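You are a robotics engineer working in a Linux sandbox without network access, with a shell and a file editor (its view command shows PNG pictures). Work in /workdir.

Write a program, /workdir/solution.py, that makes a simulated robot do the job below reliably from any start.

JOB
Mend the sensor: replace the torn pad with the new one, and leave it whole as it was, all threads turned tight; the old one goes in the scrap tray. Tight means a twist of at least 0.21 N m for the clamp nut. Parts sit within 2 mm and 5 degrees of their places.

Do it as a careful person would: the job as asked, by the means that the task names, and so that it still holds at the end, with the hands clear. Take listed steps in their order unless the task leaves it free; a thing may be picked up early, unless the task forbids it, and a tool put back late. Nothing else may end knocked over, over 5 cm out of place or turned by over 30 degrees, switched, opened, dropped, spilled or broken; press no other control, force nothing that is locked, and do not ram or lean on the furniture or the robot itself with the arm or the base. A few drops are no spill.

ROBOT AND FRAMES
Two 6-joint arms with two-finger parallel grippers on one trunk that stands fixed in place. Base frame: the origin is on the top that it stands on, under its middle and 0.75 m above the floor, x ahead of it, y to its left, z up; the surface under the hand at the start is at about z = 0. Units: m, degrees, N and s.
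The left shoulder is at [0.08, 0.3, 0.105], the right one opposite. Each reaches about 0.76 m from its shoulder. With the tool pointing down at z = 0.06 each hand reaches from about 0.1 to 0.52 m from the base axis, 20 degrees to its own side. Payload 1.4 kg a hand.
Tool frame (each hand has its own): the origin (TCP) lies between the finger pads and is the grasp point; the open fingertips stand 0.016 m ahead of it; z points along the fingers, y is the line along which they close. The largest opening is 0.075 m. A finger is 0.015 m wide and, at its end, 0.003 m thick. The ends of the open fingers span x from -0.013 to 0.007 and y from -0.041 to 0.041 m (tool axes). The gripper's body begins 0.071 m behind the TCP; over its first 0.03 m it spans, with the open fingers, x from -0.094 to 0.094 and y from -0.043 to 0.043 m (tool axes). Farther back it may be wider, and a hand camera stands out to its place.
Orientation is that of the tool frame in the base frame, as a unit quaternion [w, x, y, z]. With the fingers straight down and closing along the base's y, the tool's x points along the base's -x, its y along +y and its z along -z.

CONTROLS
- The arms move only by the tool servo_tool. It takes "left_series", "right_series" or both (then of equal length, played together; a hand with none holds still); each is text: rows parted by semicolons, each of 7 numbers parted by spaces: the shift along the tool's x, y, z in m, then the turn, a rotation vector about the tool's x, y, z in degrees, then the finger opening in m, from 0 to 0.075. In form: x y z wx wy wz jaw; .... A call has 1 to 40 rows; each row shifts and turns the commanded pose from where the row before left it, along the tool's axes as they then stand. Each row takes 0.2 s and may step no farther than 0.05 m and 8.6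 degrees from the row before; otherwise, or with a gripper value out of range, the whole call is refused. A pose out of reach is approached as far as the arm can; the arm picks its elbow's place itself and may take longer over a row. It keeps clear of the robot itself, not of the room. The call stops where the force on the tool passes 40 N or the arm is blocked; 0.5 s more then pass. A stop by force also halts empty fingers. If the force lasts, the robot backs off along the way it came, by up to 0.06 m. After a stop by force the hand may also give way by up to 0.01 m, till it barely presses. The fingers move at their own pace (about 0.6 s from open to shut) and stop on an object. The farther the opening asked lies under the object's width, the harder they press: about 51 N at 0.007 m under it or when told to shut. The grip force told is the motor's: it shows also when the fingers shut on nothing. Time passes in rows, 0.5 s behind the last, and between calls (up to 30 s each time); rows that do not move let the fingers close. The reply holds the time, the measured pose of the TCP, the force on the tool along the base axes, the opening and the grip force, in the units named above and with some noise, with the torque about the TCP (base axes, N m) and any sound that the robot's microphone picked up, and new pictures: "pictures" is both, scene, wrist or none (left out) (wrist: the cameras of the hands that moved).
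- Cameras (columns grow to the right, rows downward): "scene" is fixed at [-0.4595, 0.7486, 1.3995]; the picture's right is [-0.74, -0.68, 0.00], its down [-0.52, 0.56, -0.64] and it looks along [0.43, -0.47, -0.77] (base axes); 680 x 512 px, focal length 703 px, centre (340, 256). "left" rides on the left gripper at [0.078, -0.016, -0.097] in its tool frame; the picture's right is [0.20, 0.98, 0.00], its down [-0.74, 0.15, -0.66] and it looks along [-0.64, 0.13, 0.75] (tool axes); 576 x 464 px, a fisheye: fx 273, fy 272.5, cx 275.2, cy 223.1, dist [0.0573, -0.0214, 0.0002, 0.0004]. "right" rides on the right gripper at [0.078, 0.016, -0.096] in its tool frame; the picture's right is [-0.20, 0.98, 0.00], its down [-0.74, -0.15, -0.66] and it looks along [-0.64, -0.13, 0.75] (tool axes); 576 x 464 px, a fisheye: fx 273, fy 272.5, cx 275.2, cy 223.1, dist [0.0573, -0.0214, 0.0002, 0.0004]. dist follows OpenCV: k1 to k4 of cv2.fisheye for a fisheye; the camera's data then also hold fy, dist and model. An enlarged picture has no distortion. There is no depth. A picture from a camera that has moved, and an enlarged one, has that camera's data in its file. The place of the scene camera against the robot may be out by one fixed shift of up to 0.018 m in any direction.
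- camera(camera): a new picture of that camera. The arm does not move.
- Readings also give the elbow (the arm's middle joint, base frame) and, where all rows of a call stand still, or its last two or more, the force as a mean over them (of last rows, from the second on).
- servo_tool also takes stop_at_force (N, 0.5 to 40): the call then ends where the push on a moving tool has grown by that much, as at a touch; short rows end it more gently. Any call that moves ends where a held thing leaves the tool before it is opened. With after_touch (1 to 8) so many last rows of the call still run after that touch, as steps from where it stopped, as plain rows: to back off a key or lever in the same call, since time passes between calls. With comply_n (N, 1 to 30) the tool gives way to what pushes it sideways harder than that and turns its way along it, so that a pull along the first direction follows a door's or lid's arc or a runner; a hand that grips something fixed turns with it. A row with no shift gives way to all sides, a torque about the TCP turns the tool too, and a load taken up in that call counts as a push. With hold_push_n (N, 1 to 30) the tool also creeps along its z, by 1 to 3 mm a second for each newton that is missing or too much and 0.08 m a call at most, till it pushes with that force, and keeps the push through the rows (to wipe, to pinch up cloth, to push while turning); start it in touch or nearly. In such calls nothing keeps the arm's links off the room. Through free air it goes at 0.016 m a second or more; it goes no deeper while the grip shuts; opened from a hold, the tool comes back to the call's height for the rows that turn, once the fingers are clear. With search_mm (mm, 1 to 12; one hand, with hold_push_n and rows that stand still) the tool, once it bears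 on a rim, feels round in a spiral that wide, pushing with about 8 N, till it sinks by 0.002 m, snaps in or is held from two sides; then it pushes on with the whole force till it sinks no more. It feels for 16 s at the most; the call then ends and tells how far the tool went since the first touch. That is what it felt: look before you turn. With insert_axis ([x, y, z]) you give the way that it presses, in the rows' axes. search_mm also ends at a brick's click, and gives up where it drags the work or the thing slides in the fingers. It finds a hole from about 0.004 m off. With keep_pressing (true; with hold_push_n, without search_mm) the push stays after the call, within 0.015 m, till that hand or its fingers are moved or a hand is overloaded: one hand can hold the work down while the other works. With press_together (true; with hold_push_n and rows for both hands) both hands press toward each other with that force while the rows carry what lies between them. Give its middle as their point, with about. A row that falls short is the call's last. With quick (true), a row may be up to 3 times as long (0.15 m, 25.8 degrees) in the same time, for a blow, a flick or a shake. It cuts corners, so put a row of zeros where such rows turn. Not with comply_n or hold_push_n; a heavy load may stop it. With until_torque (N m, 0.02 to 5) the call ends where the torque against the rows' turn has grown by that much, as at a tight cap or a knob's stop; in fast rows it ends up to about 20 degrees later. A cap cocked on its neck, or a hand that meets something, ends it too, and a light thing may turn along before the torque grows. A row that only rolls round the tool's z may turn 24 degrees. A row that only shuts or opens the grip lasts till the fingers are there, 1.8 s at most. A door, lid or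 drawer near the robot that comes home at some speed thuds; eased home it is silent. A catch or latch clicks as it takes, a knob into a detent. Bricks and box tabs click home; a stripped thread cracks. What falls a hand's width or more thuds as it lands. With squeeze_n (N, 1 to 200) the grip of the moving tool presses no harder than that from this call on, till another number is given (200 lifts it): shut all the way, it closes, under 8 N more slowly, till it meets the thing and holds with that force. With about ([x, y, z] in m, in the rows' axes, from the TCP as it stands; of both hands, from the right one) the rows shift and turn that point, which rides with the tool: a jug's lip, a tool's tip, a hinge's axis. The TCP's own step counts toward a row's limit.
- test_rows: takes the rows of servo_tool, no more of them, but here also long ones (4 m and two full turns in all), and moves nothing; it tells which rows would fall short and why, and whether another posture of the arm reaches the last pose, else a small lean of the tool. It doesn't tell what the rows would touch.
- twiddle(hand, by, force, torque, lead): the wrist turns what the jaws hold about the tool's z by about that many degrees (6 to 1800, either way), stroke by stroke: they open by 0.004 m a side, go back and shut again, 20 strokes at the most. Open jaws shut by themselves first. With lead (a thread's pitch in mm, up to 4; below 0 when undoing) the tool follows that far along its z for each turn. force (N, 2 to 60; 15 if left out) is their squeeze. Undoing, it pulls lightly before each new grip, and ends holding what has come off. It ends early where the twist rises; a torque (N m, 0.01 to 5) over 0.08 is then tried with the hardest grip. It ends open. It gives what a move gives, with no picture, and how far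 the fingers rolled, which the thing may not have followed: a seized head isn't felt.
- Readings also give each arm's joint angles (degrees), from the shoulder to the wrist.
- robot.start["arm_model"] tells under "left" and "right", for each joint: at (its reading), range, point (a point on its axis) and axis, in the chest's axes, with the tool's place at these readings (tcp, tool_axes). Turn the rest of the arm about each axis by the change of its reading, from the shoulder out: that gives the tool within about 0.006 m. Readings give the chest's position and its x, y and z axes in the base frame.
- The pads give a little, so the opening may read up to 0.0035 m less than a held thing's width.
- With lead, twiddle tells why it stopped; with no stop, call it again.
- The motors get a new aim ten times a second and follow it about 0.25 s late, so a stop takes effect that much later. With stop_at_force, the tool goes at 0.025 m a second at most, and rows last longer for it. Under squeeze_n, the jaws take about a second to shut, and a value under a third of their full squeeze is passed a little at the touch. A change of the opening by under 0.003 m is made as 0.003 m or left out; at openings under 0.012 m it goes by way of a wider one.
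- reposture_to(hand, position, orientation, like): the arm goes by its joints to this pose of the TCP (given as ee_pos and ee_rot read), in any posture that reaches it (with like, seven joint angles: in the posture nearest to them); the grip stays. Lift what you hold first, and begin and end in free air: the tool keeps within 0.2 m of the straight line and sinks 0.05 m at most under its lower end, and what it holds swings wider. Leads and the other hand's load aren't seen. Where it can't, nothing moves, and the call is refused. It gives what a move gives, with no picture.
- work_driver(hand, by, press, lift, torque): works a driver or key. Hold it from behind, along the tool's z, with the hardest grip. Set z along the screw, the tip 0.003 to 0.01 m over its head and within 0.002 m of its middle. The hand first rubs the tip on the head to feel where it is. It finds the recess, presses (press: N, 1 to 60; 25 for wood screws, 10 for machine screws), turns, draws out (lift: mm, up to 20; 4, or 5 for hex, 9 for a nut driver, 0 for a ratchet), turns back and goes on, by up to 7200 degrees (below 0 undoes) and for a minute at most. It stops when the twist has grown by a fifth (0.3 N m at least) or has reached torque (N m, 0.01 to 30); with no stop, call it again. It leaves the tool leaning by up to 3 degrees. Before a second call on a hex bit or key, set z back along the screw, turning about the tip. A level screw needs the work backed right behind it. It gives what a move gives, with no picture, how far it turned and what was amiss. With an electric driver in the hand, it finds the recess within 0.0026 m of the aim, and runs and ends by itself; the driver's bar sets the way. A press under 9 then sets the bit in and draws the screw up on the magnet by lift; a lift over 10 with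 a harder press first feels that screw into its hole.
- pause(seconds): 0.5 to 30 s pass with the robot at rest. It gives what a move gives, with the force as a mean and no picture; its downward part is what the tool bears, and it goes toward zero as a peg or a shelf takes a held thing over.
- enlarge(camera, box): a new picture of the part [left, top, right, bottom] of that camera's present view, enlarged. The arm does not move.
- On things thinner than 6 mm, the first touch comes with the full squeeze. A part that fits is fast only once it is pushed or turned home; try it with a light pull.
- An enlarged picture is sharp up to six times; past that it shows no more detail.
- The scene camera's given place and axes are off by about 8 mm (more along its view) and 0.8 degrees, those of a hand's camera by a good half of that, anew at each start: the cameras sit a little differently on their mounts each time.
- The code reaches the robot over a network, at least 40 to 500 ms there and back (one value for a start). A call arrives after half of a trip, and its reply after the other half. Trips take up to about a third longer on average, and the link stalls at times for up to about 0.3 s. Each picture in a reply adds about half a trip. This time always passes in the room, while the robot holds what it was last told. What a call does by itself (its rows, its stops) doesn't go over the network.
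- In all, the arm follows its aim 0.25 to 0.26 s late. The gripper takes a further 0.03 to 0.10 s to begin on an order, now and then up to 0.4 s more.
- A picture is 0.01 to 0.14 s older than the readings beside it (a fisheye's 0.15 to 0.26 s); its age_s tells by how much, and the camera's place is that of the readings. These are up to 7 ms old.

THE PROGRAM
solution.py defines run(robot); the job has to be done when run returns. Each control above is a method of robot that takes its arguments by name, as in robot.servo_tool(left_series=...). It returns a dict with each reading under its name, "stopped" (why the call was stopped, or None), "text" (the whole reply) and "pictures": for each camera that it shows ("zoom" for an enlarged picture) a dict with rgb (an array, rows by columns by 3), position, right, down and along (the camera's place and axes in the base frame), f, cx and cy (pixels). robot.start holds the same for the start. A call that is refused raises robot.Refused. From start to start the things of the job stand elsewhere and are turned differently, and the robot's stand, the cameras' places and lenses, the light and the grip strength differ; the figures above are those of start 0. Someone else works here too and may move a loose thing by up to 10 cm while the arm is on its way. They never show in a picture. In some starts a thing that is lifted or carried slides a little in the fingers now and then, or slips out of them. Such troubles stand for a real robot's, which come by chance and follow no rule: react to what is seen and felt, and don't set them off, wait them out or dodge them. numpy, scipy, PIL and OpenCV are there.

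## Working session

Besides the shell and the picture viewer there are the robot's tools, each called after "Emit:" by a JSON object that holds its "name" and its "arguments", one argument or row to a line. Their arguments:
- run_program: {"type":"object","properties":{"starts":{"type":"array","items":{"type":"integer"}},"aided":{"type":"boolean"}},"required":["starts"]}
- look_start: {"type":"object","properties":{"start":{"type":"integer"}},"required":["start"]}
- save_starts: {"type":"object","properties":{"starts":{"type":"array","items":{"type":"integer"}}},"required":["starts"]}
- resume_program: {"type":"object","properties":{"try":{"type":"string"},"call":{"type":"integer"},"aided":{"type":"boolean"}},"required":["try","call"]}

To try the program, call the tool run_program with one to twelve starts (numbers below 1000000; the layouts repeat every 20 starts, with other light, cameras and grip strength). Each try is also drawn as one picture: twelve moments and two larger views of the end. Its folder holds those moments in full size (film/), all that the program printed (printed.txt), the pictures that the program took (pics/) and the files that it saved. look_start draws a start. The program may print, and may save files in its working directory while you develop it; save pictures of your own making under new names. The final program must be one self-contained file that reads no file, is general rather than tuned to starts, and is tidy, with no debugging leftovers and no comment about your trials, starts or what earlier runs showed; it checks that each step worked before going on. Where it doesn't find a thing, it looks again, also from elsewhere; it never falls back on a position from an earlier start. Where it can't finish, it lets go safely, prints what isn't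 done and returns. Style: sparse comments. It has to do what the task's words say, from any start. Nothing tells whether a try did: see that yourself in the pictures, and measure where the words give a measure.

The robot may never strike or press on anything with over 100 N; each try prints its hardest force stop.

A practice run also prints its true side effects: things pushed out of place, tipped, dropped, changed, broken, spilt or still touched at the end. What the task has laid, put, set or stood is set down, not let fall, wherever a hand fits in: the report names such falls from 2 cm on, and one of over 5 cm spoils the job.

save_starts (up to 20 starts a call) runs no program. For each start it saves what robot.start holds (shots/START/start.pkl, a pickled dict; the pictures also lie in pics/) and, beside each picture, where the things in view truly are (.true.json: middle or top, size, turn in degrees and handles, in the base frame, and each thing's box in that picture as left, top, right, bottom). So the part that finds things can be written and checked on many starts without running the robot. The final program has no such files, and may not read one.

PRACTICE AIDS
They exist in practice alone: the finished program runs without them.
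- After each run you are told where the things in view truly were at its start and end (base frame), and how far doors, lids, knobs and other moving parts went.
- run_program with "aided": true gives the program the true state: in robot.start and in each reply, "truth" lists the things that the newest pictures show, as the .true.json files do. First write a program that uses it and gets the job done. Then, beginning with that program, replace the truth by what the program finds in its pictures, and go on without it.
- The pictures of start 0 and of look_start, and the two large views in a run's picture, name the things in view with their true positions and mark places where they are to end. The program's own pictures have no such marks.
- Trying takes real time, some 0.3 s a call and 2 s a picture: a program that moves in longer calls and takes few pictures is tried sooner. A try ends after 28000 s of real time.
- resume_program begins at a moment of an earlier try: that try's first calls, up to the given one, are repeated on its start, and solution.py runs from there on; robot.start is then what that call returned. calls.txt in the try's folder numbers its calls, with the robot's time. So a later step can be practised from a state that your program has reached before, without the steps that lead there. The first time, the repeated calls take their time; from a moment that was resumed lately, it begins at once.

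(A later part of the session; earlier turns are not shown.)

View /workdir/dev/z.png

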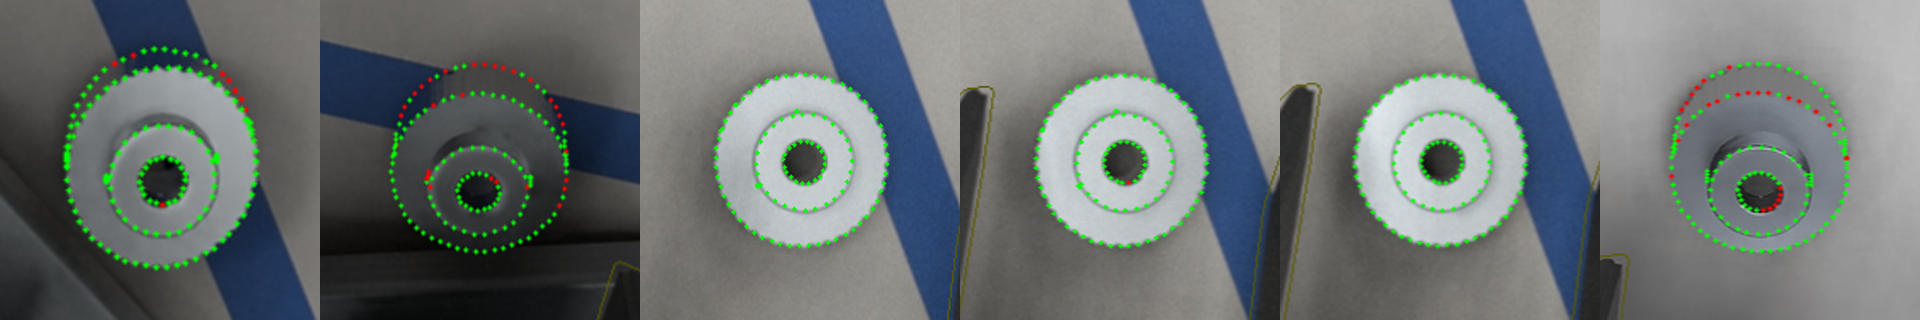

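```bash
cd /workdir; ls; wc -l src/*; cat src/10_geometry.py src/20_vision.py
```

```text
__pycache__
dev
pics
runs
shots
sol.py
solution.py
src
src_v1
src_v2
start0
   98 src/10_geometry.py
  233 src/20_vision.py
   68 src/30_models.py
  169 src/35_search.py
  285 src/40_hand.py
  268 src/50_things.py
  630 src/60_job.py
 1751 total
"""Replace the torn gel pad of the touch sensor.

The hand cameras are matched against edge models of the parts; the same matches calibrate
the arms. Lengths are in metres, except the dimensions of prisms and outlines (mm).
"""
from collections import Counter, deque
from functools import lru_cache

import cv2
import numpy as np
from scipy.ndimage import gaussian_filter1d
from scipy.optimize import least_squares
from scipy.spatial import cKDTree
from scipy.spatial.transform import Rotation

MM = 1e-3
DEG = np.pi / 180


class Failed(Exception):
    """A step cannot be carried out."""


class Retry(Exception):
    """A step went wrong in a way that looking again can mend."""


# ---------------------------------------------------------------- poses

def pose(p=(0, 0, 0), R=None, yaw=0.0):
    T = np.eye(4)
    c, s = np.cos(yaw * DEG), np.sin(yaw * DEG)
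    T[:3, :3] = [[c, -s, 0], [s, c, 0], [0, 0, 1]] if R is None else R
    T[:3, 3] = p
    return T


def inv(T):
    return pose(-T[:3, :3].T @ T[:3, 3], T[:3, :3].T)


def apply(T, P):
    return np.asarray(P) @ T[:3, :3].T + T[:3, 3]


def twist(x):
    return pose(x[:3], cv2.Rodrigues(np.array(x[3:], float))[0])


def untwist(T):
    return np.r_[T[:3, 3], Rotation.from_matrix(T[:3, :3]).as_rotvec()]


def difference(A, B):
    """Shift and turn from B to A, in the outer frame's axes."""
    return np.r_[A[:3, 3] - B[:3, 3], untwist(A @ inv(B))[3:]]


def displaced(T, x):
    return pose(T[:3, 3] + x[:3], twist(x)[:3, :3] @ T[:3, :3])


def lifted(T, dz):
    return pose((0, 0, dz)) @ T


def pitched(angle):
    return twist([0, 0, 0, 0, angle * DEG, 0])


def yaw_of(T):
    return np.arctan2(T[1, 0] - T[0, 1], T[0, 0] + T[1, 1]) / DEG


def tilt_of(T):
    return np.arccos(np.clip(T[2, 2], -1.0, 1.0)) / DEG


def wrap(angle, period=360.0):
    return (angle + period / 2) % period - period / 2


def unit(v):
    return v / (np.linalg.norm(v, axis=-1, keepdims=True) + 1e-12)


DOWN = pose(R=np.diag([-1.0, 1.0, -1.0]))


def downward(p, yaw):
    """Tool pose with the fingers down and the camera on the side opposite to yaw."""
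    return pose(p, yaw=yaw) @ DOWN


def heading(T):
    return yaw_of(T @ DOWN)


# ---------------------------------------------------------------- pictures and edge matching

ANY, BLUE, NOT_BLUE, DARK, LIGHT = range(5)


class Picture:
    def __init__(self, data):
        self.rgb = np.asarray(data['rgb'], np.float32)
        self.size = np.array(self.rgb.shape[1::-1])
        self.f = np.array([data['f'], data.get('fy', data['f'])])
        self.c = np.array([data['cx'], data['cy']]) - 0.5
        self.poly = [*data['dist'][::-1], 1] if data.get('model') == 'fisheye' else None
        axes = np.array([data['right'], data['down'], data['along']]).T
        self.given = pose(data['position'], Rotation.from_matrix(axes).as_matrix())
        self.pose = self.given
        self.blocked = np.zeros(self.rgb.shape[:2], np.uint8)

    def project(self, P):
        if self.poly is None:
            return P[..., :2] / np.maximum(P[..., 2:], 1e-4) * self.f + self.c
        r = np.linalg.norm(P[..., :2], axis=-1, keepdims=True) + 1e-12
        a = np.arctan2(r, P[..., 2:])
        return P[..., :2] / r * a * np.polyval(self.poly, a * a) * self.f + self.c

    def sample(self, uv):
        grid = uv.astype(np.float32).reshape(uv.shape[0], -1, 2)
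        out = cv2.remap(self.rgb, grid, None, cv2.INTER_LINEAR, borderMode=cv2.BORDER_REPLICATE)
        return out.reshape(*uv.shape[:-1], 3)

    def sees(self, P):
        uv = self.project(P)
        inside = ((uv > 3) & (uv < self.size - 4)).all(-1)
        inside &= P[..., 2] > 0.42 * np.linalg.norm(P, axis=-1)
        ij = np.clip(uv, 0, self.size - 1).astype(int)
        return inside & (self.blocked[ij[..., 1], ij[..., 0]] == 0)

    def block(self, P, margin=3):
        """Mask the convex hull of points given in the camera's frame."""
        uv = np.clip(self.project(P[P[:, 2] > 0.005]), -5000, 5000)
        hull = cv2.convexHull(uv.round().astype(np.int32))
        cv2.fillConvexPoly(self.blocked, hull, 1)
        cv2.polylines(self.blocked, [hull], True, 1, 2 * margin)


class Prism:
    """Upright prism whose outline is a rounded rectangle."""

    def __init__(self, length, width, radius, bottom, top, at=(0, 0)):
        self.half = np.array([length, width]) * MM / 2
        self.radius, self.bottom, self.top = radius * MM, bottom * MM, top * MM
        self.at = np.array(at) * MM

    def outline(self, step):
        points, normals, core = [], [], self.half - self.radius
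        for k, corner in enumerate([(1, 1), (-1, 1), (-1, -1), (1, -1)]):
            n = max(int(self.radius * np.pi / 2 / step), 0 if core.max() > 1e-6 else 4)
            a = (k + (np.arange(n) + 0.5) / max(n, 1)) * np.pi / 2
            arc = np.c_[np.cos(a), np.sin(a)]
            out = np.round([np.cos((k + 1) * np.pi / 2), np.sin((k + 1) * np.pi / 2)])
            along = np.array([-out[1], out[0]]) * core
            n = int(2 * np.linalg.norm(along) / step)
            side = np.outer((np.arange(n) + 0.5) / max(n, 1) * 2 - 1, along)
            points += [core * corner + self.radius * arc, out * self.half + side]
            normals += [arc, np.tile(out, (n, 1))]
        return np.vstack(points) + self.at, np.vstack(normals)

    def distance(self, xy):
        q = abs(xy - self.at) - self.half + self.radius
        return np.linalg.norm(np.maximum(q, 0), axis=-1) + np.minimum(q.max(-1), 0) - self.radius

    def hides(self, P, eye, grow):
        d = eye - P
        t = (np.array([self.bottom, self.top]) - P[:, 2:]) / np.where(abs(d[:, 2:]) < 1e-9, 1e-9, d[:, 2:])
        t = np.clip(np.sort(t, 1), 0, 1)
        steps = t[:, :1] + (t[:, 1:] - t[:, :1]) * np.linspace(0, 1, 12)
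        gap = self.distance(P[:, None, :2] + steps[..., None] * d[:, None, :2]).min(1)
        return (t[:, 1] > t[:, 0] + 1e-4) & (gap < grow)

    def corners(self):
        xy = self.outline(4 * MM)[0]
        return np.vstack([np.c_[xy, np.full(len(xy), z)] for z in (self.bottom, self.top)])


def disc(diameter, bottom, top, at=(0, 0)):
    return Prism(diameter, diameter, diameter / 2, bottom, top, at)


class Rim:
    """Edge of a prism: its 'top', the 'far' or 'near' half of that, its 'foot', or either 'mouth' of a hole.

    kind tells how the inside of the outline differs from the outside.
    """

    def __init__(self, prism, part, kind, weight=1.0, step=2.0):
        self.prism, self.part, self.kind, self.weight = prism, part, kind, weight
        self.xy, self.out = prism.outline(step * MM)

    def samples(self, eye):
        near = ((eye[:2] - self.xy) * self.out).sum(1) > 0
        grazing = 0.15 * np.linalg.norm(eye[:2] - self.prism.at)
        above, below = eye[2] > self.prism.top + grazing, eye[2] < self.prism.bottom - grazing
        keep = {'top': near | above, 'foot': near | below, 'far': ~near, 'near': near,
                'mouth': np.full(len(near), above or below)}[self.part]
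        low = self.part == 'foot' or self.part == 'mouth' and below
        z = np.full(keep.sum(), self.prism.bottom if low else self.prism.top)
        out = np.c_[self.out[keep], 0 * z]
        return np.c_[self.xy[keep], z], np.cross([0, 0, 1], out), out


class Flank:
    """The two upright outlines of a cylinder."""

    def __init__(self, prism, kind, weight=1.0, step=1.5):
        self.prism, self.kind, self.weight = prism, kind, weight
        self.z = np.arange(prism.bottom + MM, prism.top - 0.5 * MM, step * MM)

    def samples(self, eye):
        toward = eye[:2] - self.prism.at
        c = min(self.prism.radius / (np.linalg.norm(toward) + 1e-9), 1.0)
        z = self.z if c < 0.7 else self.z[:0]
        a = np.arctan2(toward[1], toward[0]) + np.repeat([-1, 1], len(z)) * np.arccos(c)
        out = np.c_[np.cos(a), np.sin(a), 0 * a]
        P = np.c_[self.prism.at + self.prism.radius * out[:, :2], np.tile(z, 2)]
        return P, np.tile([0.0, 0.0, 1.0], (len(P), 1)), out


class Line:
    """Polyline with a fixed outward direction."""
    prism = None

    def __init__(self, corners, out, kind, weight=1.0, step=1.0):
        corners = np.array(corners, float)
        s = np.r_[0, np.cumsum(np.linalg.norm(np.diff(corners, axis=0), axis=1))]
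        t = np.arange(0, s[-1], step)
        P = np.array([np.interp(t, s, c) for c in corners.T]).T * MM
        self.data = (P[1:] + P[:-1]) / 2, unit(np.diff(P, axis=0)), np.tile(out, (len(P) - 1, 1))
        self.kind, self.weight = kind, weight

    def samples(self, eye):
        return self.data


class Model:
    def __init__(self, edges, solids=()):
        self.edges, self.solids = list(edges), list(solids)

    def __add__(self, other):
        return Model(self.edges + other.edges, self.solids + other.solids)

    def samples(self, eye):
        """Rows of point, tangent, outward direction, kind, weight and edge number."""
        rows = []
        for i, edge in enumerate(self.edges):
            P, tangent, out = edge.samples(eye)
            keep = np.ones(len(P), bool)
            for solid in self.solids:
                if solid is not edge.prism and len(P) and solid.top > min(P[:, 2].min(), eye[2]) + 0.2 * MM:
                    keep &= ~solid.hides(P, eye, 0.4 * MM)
            rows.append(np.c_[P, tangent, out, np.tile([edge.kind, edge.weight, i], (len(P), 1))][keep])
        return np.vstack(rows)

    def visible(self, picture, T):
        rows = self.samples(inv(T)[:3, 3])
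        return rows[picture.sees(apply(T, rows[:, :3]))]


def edge_candidates(picture, rows, T, reach):
    """Offsets and strengths of the three best edges across each projected sample."""
    P = rows[:, :3]
    uv = picture.project(apply(T, P))
    t = unit(picture.project(apply(T, P + 1e-4 * rows[:, 3:6])) - uv)
    n = np.c_[t[:, 1], -t[:, 0]]
    outward = picture.project(apply(T, P + 1e-4 * rows[:, 6:9])) - uv
    n *= np.where((outward * n).sum(1, keepdims=True) < 0, -1, 1)
    s = np.arange(-reach - 4, reach + 4.01, 0.5)
    grid = s[:, None, None] * n[:, None, None] + np.arange(-2, 3)[:, None] * t[:, None, None]
    profile = picture.sample(uv[:, None, None] + grid).mean(2)
    slope = 2 * gaussian_filter1d(profile, 1.6, axis=1, order=1, mode='nearest')
    light, blue = slope @ [0.3, 0.55, 0.15], (slope[..., 2] - slope[..., 0]) / 2
    size = np.hypot(light, blue)
    kind = rows[:, 9:10]
    r = np.select([kind == BLUE, kind == NOT_BLUE, kind == DARK, kind == LIGHT],
                  [np.minimum(size, -3 * blue), np.minimum(size, 3 * blue), light, -light], size)
    r = r / np.sqrt(gaussian_filter1d(profile.mean(-1), 3, axis=1) / 100 + 0.1)
    before, mid, after = r[:, 6:-8], r[:, 7:-7], r[:, 8:-6]
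    peak = np.where((mid > before) & (mid >= after) & (mid > 1.5), mid, 0)
    best = np.arange(len(r))[:, None], np.argsort(-peak, 1)[:, :3]
    bend = np.minimum(before[best] - 2 * mid[best] + after[best], -1e-6)
    return uv, n, s[7:-7][best[1]] + 0.25 * (before - after)[best] / bend * (peak[best] > 0), peak[best]


class Match:
    """A model fitted to a picture. T is its pose in the camera's frame."""

    def __init__(self, picture, model, T, spread, reaches=(12, 6, 3, 2)):
        self.picture, self.model = picture, model
        self.T, self.quality, self.count = T, 0.0, 0
        self.rows, self.good = np.zeros((0, 12)), np.zeros(0, bool)
        prior = np.diag(np.array(spread, float) ** -2)
        for reach in reaches:
            rows = model.visible(picture, self.T)
            if len(rows) < 12:
                self.quality = 0.0
                return
            uv, n, offset, strength = edge_candidates(picture, rows, self.T, reach)
            merit = strength / (strength.max(1, keepdims=True) + 1e-6) * np.minimum(strength / 6, 1)
            P, each = rows[:, :3], np.arange(len(rows))
            for scale in np.maximum(reach * np.array([1, 0.7, 0.5, 0.35, 0.25]), 0.6):
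                at = picture.project(apply(self.T, P))
                shift = np.array([((picture.project(apply(self.T, P + d)) - at) * n).sum(1)
                                  for d in np.eye(3) * 1e-5]).T / 1e-5
                J = np.c_[shift, np.cross(P, shift)]
                miss = offset - ((at - uv) * n).sum(1, keepdims=True)
                likely = merit / (1 + (miss / scale) ** 2) ** 2
                pick = each, likely.argmax(1)
                w = likely[pick] * rows[:, 10] / (2 * scale) ** 2
                H = J.T @ (J * w[:, None]) + prior
                pull = J.T @ (w * miss[pick]) - prior @ untwist(inv(T) @ self.T)
                self.T = self.T @ twist(np.linalg.solve(H, pull))
            self.rows = rows
            self.good = (abs(miss[pick]) < max(1.2, reach / 3)) & (strength[pick] > 0)
            self.quality = np.average(self.good, weights=rows[:, 10])
            self.count = int(self.good.sum())

    @property
    def score(self):
        return self.rows[:, 10] @ (self.good - 0.25) if self.quality else -np.inf


def spread(across, up, tilt, turn):
    return [across * MM, across * MM, up * MM, tilt * DEG, tilt * DEG, turn * DEG]
```

```bash
cd /workdir; cat src/30_models.py src/35_search.py
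```

```text
# ---------------------------------------------------------------- shapes (mm)

STUD_X, THREAD_TURNS, THREAD_PITCH = 46.0, 6.0, 1.0
POCKET_FLOOR, BODY_TOP, FRAME_TOP, THREAD_TOP, STUD_TOP = 43.0, 47.5, 55.5, 61.5, 64.5
FRAME_HEIGHT, NUT_BOSS, NUT_HEIGHT, PAD_HEIGHT, TRAY_FLOOR = 8.0, 4.6, 15.0, 18.0, 4.0
DOTS, DOT_PITCH, DOT_RADIUS = np.array([9, 7]), np.array([4.0, 3.688]), 0.6
TIP = 16.0

PLATE = Prism(159.7, 109.7, 2, 0, 14)
BODY = Prism(119.9, 47.9, 1.5, 16.6, 46.7)


@lru_cache
def frame_model(z=0.0, weight=1.0, holes=True):
    slab = Prism(119.9, 53.9, 3, z, z + FRAME_HEIGHT - 0.5)
    edges = [Rim(slab, 'far', BLUE, weight), Rim(slab, 'foot', BLUE, weight)]
    edges.append(Rim(Prism(119.4, 53.4, 3, z, z + FRAME_HEIGHT - 0.2), 'near', BLUE, weight / 2))
    edges.append(Rim(Prism(41.6, 31.4, 0, z, z + FRAME_HEIGHT), 'near', NOT_BLUE, weight))
    if holes:
        edges += [Rim(disc(7.4, z, z + FRAME_HEIGHT, (x, 0)), 'top', ANY, step=1) for x in (-STUD_X, STUD_X)]
    return Model(edges, [slab])


@lru_cache
def nut_model(z=0.0, x=0.0):
    knob, boss = disc(27.35, z + NUT_BOSS, z + NUT_HEIGHT, (x, 0)), disc(14.9, z - 0.3, z + NUT_BOSS, (x, 0))
    return Model([Rim(knob, 'top', ANY, step=1.5), Rim(knob, 'foot', ANY, 0.5, 1.5), Flank(knob, ANY, 0.5),
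                  Rim(disc(6.4, z - 0.3, z + NUT_HEIGHT, (x, 0)), 'mouth', ANY, step=1), Rim(boss, 'foot', ANY, 0.5, 1.5),
                  Flank(disc(16, z, z + NUT_BOSS, (x, 0)), ANY, 0.5, 1)], [knob, boss])


@lru_cache
def stud_model(z, x):
    shank = disc(6, z, STUD_TOP - 1.5, (x, 0))
    return Model([Flank(shank, ANY, step=1), Rim(disc(4, z, STUD_TOP, (x, 0)), 'top', ANY, step=0.7)], [shank])


@lru_cache
def base_model(bare):
    edges = [Rim(PLATE, 'far', DARK, step=3), Rim(Prism(157, 107.3, 2, 0, 15.2), 'near', LIGHT, 0.5, 3)]
    edges += [Rim(disc(6.3, 15, 16.4, (x, y)), 'top', ANY, step=1) for x in (-68, 68) for y in (-42, 42)]
    edges.append(Rim(BODY, 'foot', DARK, 0.5))
    if bare:
        edges.append(Rim(BODY, 'far', DARK))
    return Model(edges, [BODY])


# A finger's outline as the hand camera sees it: x, distance from its gripping face, z.
FINGER_FRONT = [(7, 2.6, 14.8), (7, 3.3, 13), (7, 3.9, 10.2), (7, 4.5, 7.2), (7, 5.3, 2.2), (7, 6.35, -3),
                (7, 7.25, -8), (7, 8.2, -12.8), (7, 9.95, -17.2), (7, 13.1, -25.2), (7, 16.2, -32.5)]
FINGER_BACK = [(5.9, 0.2, 15.6), (4.3, 0.2, 16), (-3.1, 0.2, 16), (-6.3, 0.2, 14), (-8.6, 0.2, 11.1),
               (-13.5, 0.15, 5.4), (-18.3, 0.3, 0), (-23.1, 0.6, -5.4), (-27.8, 0.95, -10.9)]
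FINGER_HULL = FINGER_FRONT + FINGER_BACK + [(7, 0, 16), (7, 24, -50), (7, 24, -72), (7, 0, -72), (-40, 0, -25),
                                            (-55, 0, -43), (-75, 0, -66), (-75, 24, -72)]
GRIPPER_HULL = [(x, y, z) for x in (-94, 8) for y in (-60, 60) for z in (-60, -140)]
WRIST = np.array([(x, y, z) for y in np.linspace(-43, 43, 5)
                  for x, z in [(-135, -120), (-115, -95)] + [(x, -71) for x in np.linspace(-94, 94, 9)]]) * MM


def on_finger(points, side, width):
    return np.array(points, float) * [1, side, 1] + [0, side * width / MM / 2, 0]


def finger_model(width):
    return Model(Line(on_finger(outline, side, width), (0, side * out, 0), DARK)
                 for side in (-1, 1) for outline, out in ((FINGER_FRONT, 1), (FINGER_BACK, -1)))


# ---------------------------------------------------------------- finding the parts

CELL = 1.5 * MM


class Plan:
    """A picture laid out on a level plane, as if seen from straight above."""

    def __init__(self, picture, height):
        self.height, self.eye = height, picture.pose[:3, 3]
        self.xy = self.eye[:2] + np.moveaxis(np.mgrid[-200:200, -200:200], 0, -1) * CELL
        P = apply(inv(picture.pose), np.dstack([self.xy, np.full(self.xy.shape[:2], height)]))
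        self.rgb, self.seen = picture.sample(picture.project(P)), picture.sees(P)
        self.rgb *= 128 / np.median(self.rgb[self.seen], 0) if self.seen.any() else 1

    def tint(self, channel, against):
        return (self.rgb[..., channel] - self.rgb[..., against]) / (self.rgb.sum(-1) + 30)

    def blue(self):
        return (self.tint(2, 0) - 0.1) / 0.15

    def red(self):
        return (self.tint(0, 1) - 0.1) / 0.15

    def dark(self):
        return (65 - self.rgb.mean(-1)) / 25

    def edges(self):
        shade = cv2.GaussianBlur(np.log(self.rgb.mean(-1) + 20), (0, 0), 0.6)
        return np.hypot(*np.gradient(shade)) / 0.06

    @staticmethod
    def stamp(yaw, size):
        """Coordinates, in a turned thing's own frame, of the cells around it."""
        n = int(size / CELL)
        return np.moveaxis(np.mgrid[-n:n + 1, -n:n + 1], 0, -1) * CELL @ pose(yaw=yaw)[:2, :2]

    def peaks(self, feature, template, yaws, hidden=0.0):
        """Scores and poses of the best places for a template that tells where the feature is and is not."""
        feature = np.where(self.seen, np.clip(feature, 0, 1), hidden).astype(np.float32)
        scores = []
        for yaw in yaws:
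            on, off = template(self.stamp(yaw, 0.105))
            scores.append(cv2.filter2D(feature, -1, on / on.sum() - off / off.sum(), borderType=cv2.BORDER_CONSTANT))
        best, turn = np.max(scores, 0), np.argmax(scores, 0)
        return [(best[i, j], pose((*self.xy[i, j], self.height), yaw=yaws[turn[i, j]]))
                for i, j in np.argwhere((best == cv2.dilate(best, np.ones((21, 21)))) & (best > 0.3))]

    def outlines(self, model, turns, middle, centre, radius):
        """Scores and poses of the best places for a model's edges within a circle, for each tile and turn.

        The model's point middle lies on the plane. Directions are compared as doubled angles.
        Views from the side are left out, since any straight edges pass for them.
        """
        dx, dy = np.gradient(cv2.GaussianBlur(np.log(self.rgb + 20), (0, 0), 0.5), axis=(0, 1))
        grain = ((dx + 1j * dy) ** 2).mean(-1)
        grain = (grain * self.seen / (abs(grain) + 0.03 ** 2)).astype(np.complex64)
        grain, found = np.dstack([grain.real, grain.imag]), []
        usable = self.seen & (np.linalg.norm(self.xy - centre, axis=-1) < radius)
        for i, j in np.ndindex(12, 12):
            tile = np.s_[20 + 30 * i:50 + 30 * i, 20 + 30 * j:50 + 30 * j]
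            for turn in turns if usable[tile].any() else ():
                T = pose((*self.xy[tile][15, 15], self.height)) @ turn @ pose(-middle)
                if abs(T[:3, 2] @ unit(T[:3, 3] - self.eye)) < 0.4:
                    continue
                stencil = self.stencil(model, T, self.xy[tile][15, 15])
                score = cv2.matchTemplate(grain[30 * i:70 + 30 * i, 30 * j:70 + 30 * j], stencil, cv2.TM_CCORR) * usable[tile]
                at = np.unravel_index(score.argmax(), score.shape)
                found.append((score[at], pose((*(np.array(at) - 15) * CELL, 0)) @ T))
        return found

    def stencil(self, model, T, centre):
        rows = model.samples(apply(inv(T), self.eye))
        rays = apply(T, rows[:, :3] + np.array([0, 1e-4])[:, None, None] * rows[:, 3:6]) - self.eye
        at, ahead = (self.eye[:2] + rays[..., :2] * (self.height - self.eye[2]) / rays[..., 2:] - centre) / CELL + 20
        along, cells = unit(ahead - at) @ [1, 1j], np.clip(at, 0, 39.99)
        stencil = np.zeros((41, 41), np.complex64)
        for corner in np.ndindex(2, 2):
            share = abs(cells % 1 + corner - 1).prod(1)
            np.add.at(stencil, tuple((cells.astype(int) + corner).T), -along ** 2 * share * rows[:, 10])
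        return np.dstack([stencil.real, stencil.imag]) / np.sqrt(abs(stencil).sum() * (abs(stencil) ** 2).sum() ** 0.5 * 8)

    def bare(self):
        """Cells that show nothing but the table."""
        coloured = np.maximum(abs(self.tint(2, 0)), abs(self.tint(0, 1))) > 0.05
        busy = (coloured | (self.edges() > 1) | (self.rgb.mean(-1) < 65)).astype(np.float32)
        return self.seen & (cv2.blur(busy, (3, 3)) < 0.3)


def on_plane(picture, uv, height):
    """Where pixels of an enlarged picture lie on a level plane."""
    rays = np.c_[(uv - picture.c) / picture.f, np.ones(len(uv))] @ picture.pose[:3, :3].T
    eye = picture.pose[:3, 3]
    return eye[:2] + rays[:, :2] * (height - eye[2]) / np.minimum(rays[:, 2:], -0.2)


def dark_dots(picture, radius):
    """Centres of the spots that are darker than all of a ring around them."""
    shade = cv2.GaussianBlur(np.log(picture.rgb.mean(-1) + 15), (0, 0), max(radius * 0.5, 0.7))
    ring = np.zeros((41, 41), np.uint8)
    cv2.circle(ring, (20, 20), int(np.clip(2.2 * radius + 0.5, 3, 20)), 1)
    pit = cv2.filter2D(shade, -1, ring / ring.sum()) - shade
    found = (pit == cv2.dilate(pit, np.ones((2 * int(1.5 * radius) + 3,) * 2))) & (picture.blocked == 0)
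    found &= cv2.erode(shade, ring) - shade > np.maximum(0.45 * pit, 0.05)
    v, u = np.array(np.nonzero(found[1:-1, 1:-1])) + 1
    du, dv = ((a - b) / (2 * (a + b - 2 * pit[v, u]) - 1e-9)
              for a, b in ((pit[v, u - 1], pit[v, u + 1]), (pit[v - 1, u], pit[v + 1, u])))
    return np.c_[u + du, v + dv]


def lattices(xy):
    """Groups of points on a square grid, each as {(column, row): index}."""
    tree, taken = cKDTree(xy), set()
    for seed in range(len(xy)):
        steps = xy[tree.query(xy[seed], 5)[1][1:]] - xy[seed]
        across = steps[np.argmax(np.linalg.det([[steps[0], s] for s in unit(steps)]))]
        basis = np.array([steps[0], across])
        if seed in taken or not 0.5 < np.linalg.det(basis) / np.prod(DOT_PITCH * MM) < 1.8:
            continue
        if abs(np.prod(unit(basis), 0).sum()) > 0.45:
            continue
        grid, queue = {(0, 0): seed}, [((0, 0), basis)]
        for at, basis in queue:
            for axis, way in ((0, 1), (0, -1), (1, 1), (1, -1)):
                cell = (at[0] + way * (axis == 0), at[1] + way * (axis == 1))
                miss, i = tree.query(xy[grid[at]] + way * basis[axis])
                if cell not in grid and miss < 0.8 * MM and i not in grid.values():
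                    grid[cell], local = i, basis.copy()
                    local[axis] = (basis[axis] + way * (xy[i] - xy[grid[at]])) / 2
                    queue.append((cell, local))
        if len(grid) >= 24:
            taken.update(grid.values())
            counts = [Counter(cell[axis] for cell in grid) for axis in (0, 1)]
            yield {cell: i for cell, i in grid.items() if min(counts[0][cell[0]], counts[1][cell[1]]) > 2}


def fit_dots(picture, ij, uv):
    """The pose of a pad from the pixels of its dots. A grip may have squeezed it along either side."""
    P = np.c_[(ij - (DOTS - 1) / 2) * DOT_PITCH, np.zeros(len(ij))] * MM
    _, turns, shifts, _ = cv2.solvePnPGeneric(P, (uv - picture.c) / picture.f, np.eye(3), None, flags=cv2.SOLVEPNP_IPPE)
    T = max((twist(np.r_[t.ravel(), r.ravel()]) for r, t in zip(turns, shifts)), key=lambda T: (picture.pose @ T)[2, 2])

    def misfit(x):
        scale = np.minimum([1 - x[6], 1 + x[6], 1], 1)
        return np.r_[(picture.project(apply(T @ twist(x[:6]), P * scale)) - uv).ravel(), 10 * x[6]]
    x = least_squares(misfit, np.zeros(7), loss='cauchy', f_scale=0.5, x_scale=[MM] * 3 + [DEG] * 3 + [0.01]).x
    return T @ twist(x[:6]) @ pose((0, 0, -PAD_HEIGHT * MM))


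def pads_in(picture, height, near=None):
    """Poses, in the camera's frame, of the pads whose dots show.

    A grid that is partly hidden counts only if near, an expected pose, tells which part it is.
    """
    depth = (height - picture.pose[2, 3]) / min(picture.pose[2, 2], -0.5)
    uv = dark_dots(picture, DOT_RADIUS * MM * picture.f[0] / depth)
    found = []
    for grid in lattices(on_plane(picture, uv, height)) if len(uv) >= 24 else ():
        cells, options = np.array(list(grid)), []
        for ij in (cells, cells[:, ::-1] * [1, -1]):
            spare = DOTS - 1 - np.ptp(ij, axis=0)
            if spare.min() >= 0 and (near is not None or not spare.any()):
                T = fit_dots(picture, ij - ij.min(0), uv[list(grid.values())])
                options += [T @ pose((*-DOT_PITCH * MM * hidden, 0)) for hidden in np.ndindex(*spare + 1)]
        if options:
            found.append(min(options, key=lambda T: 0 if near is None else np.linalg.norm((T - near)[:3, 3])))
    return found
```

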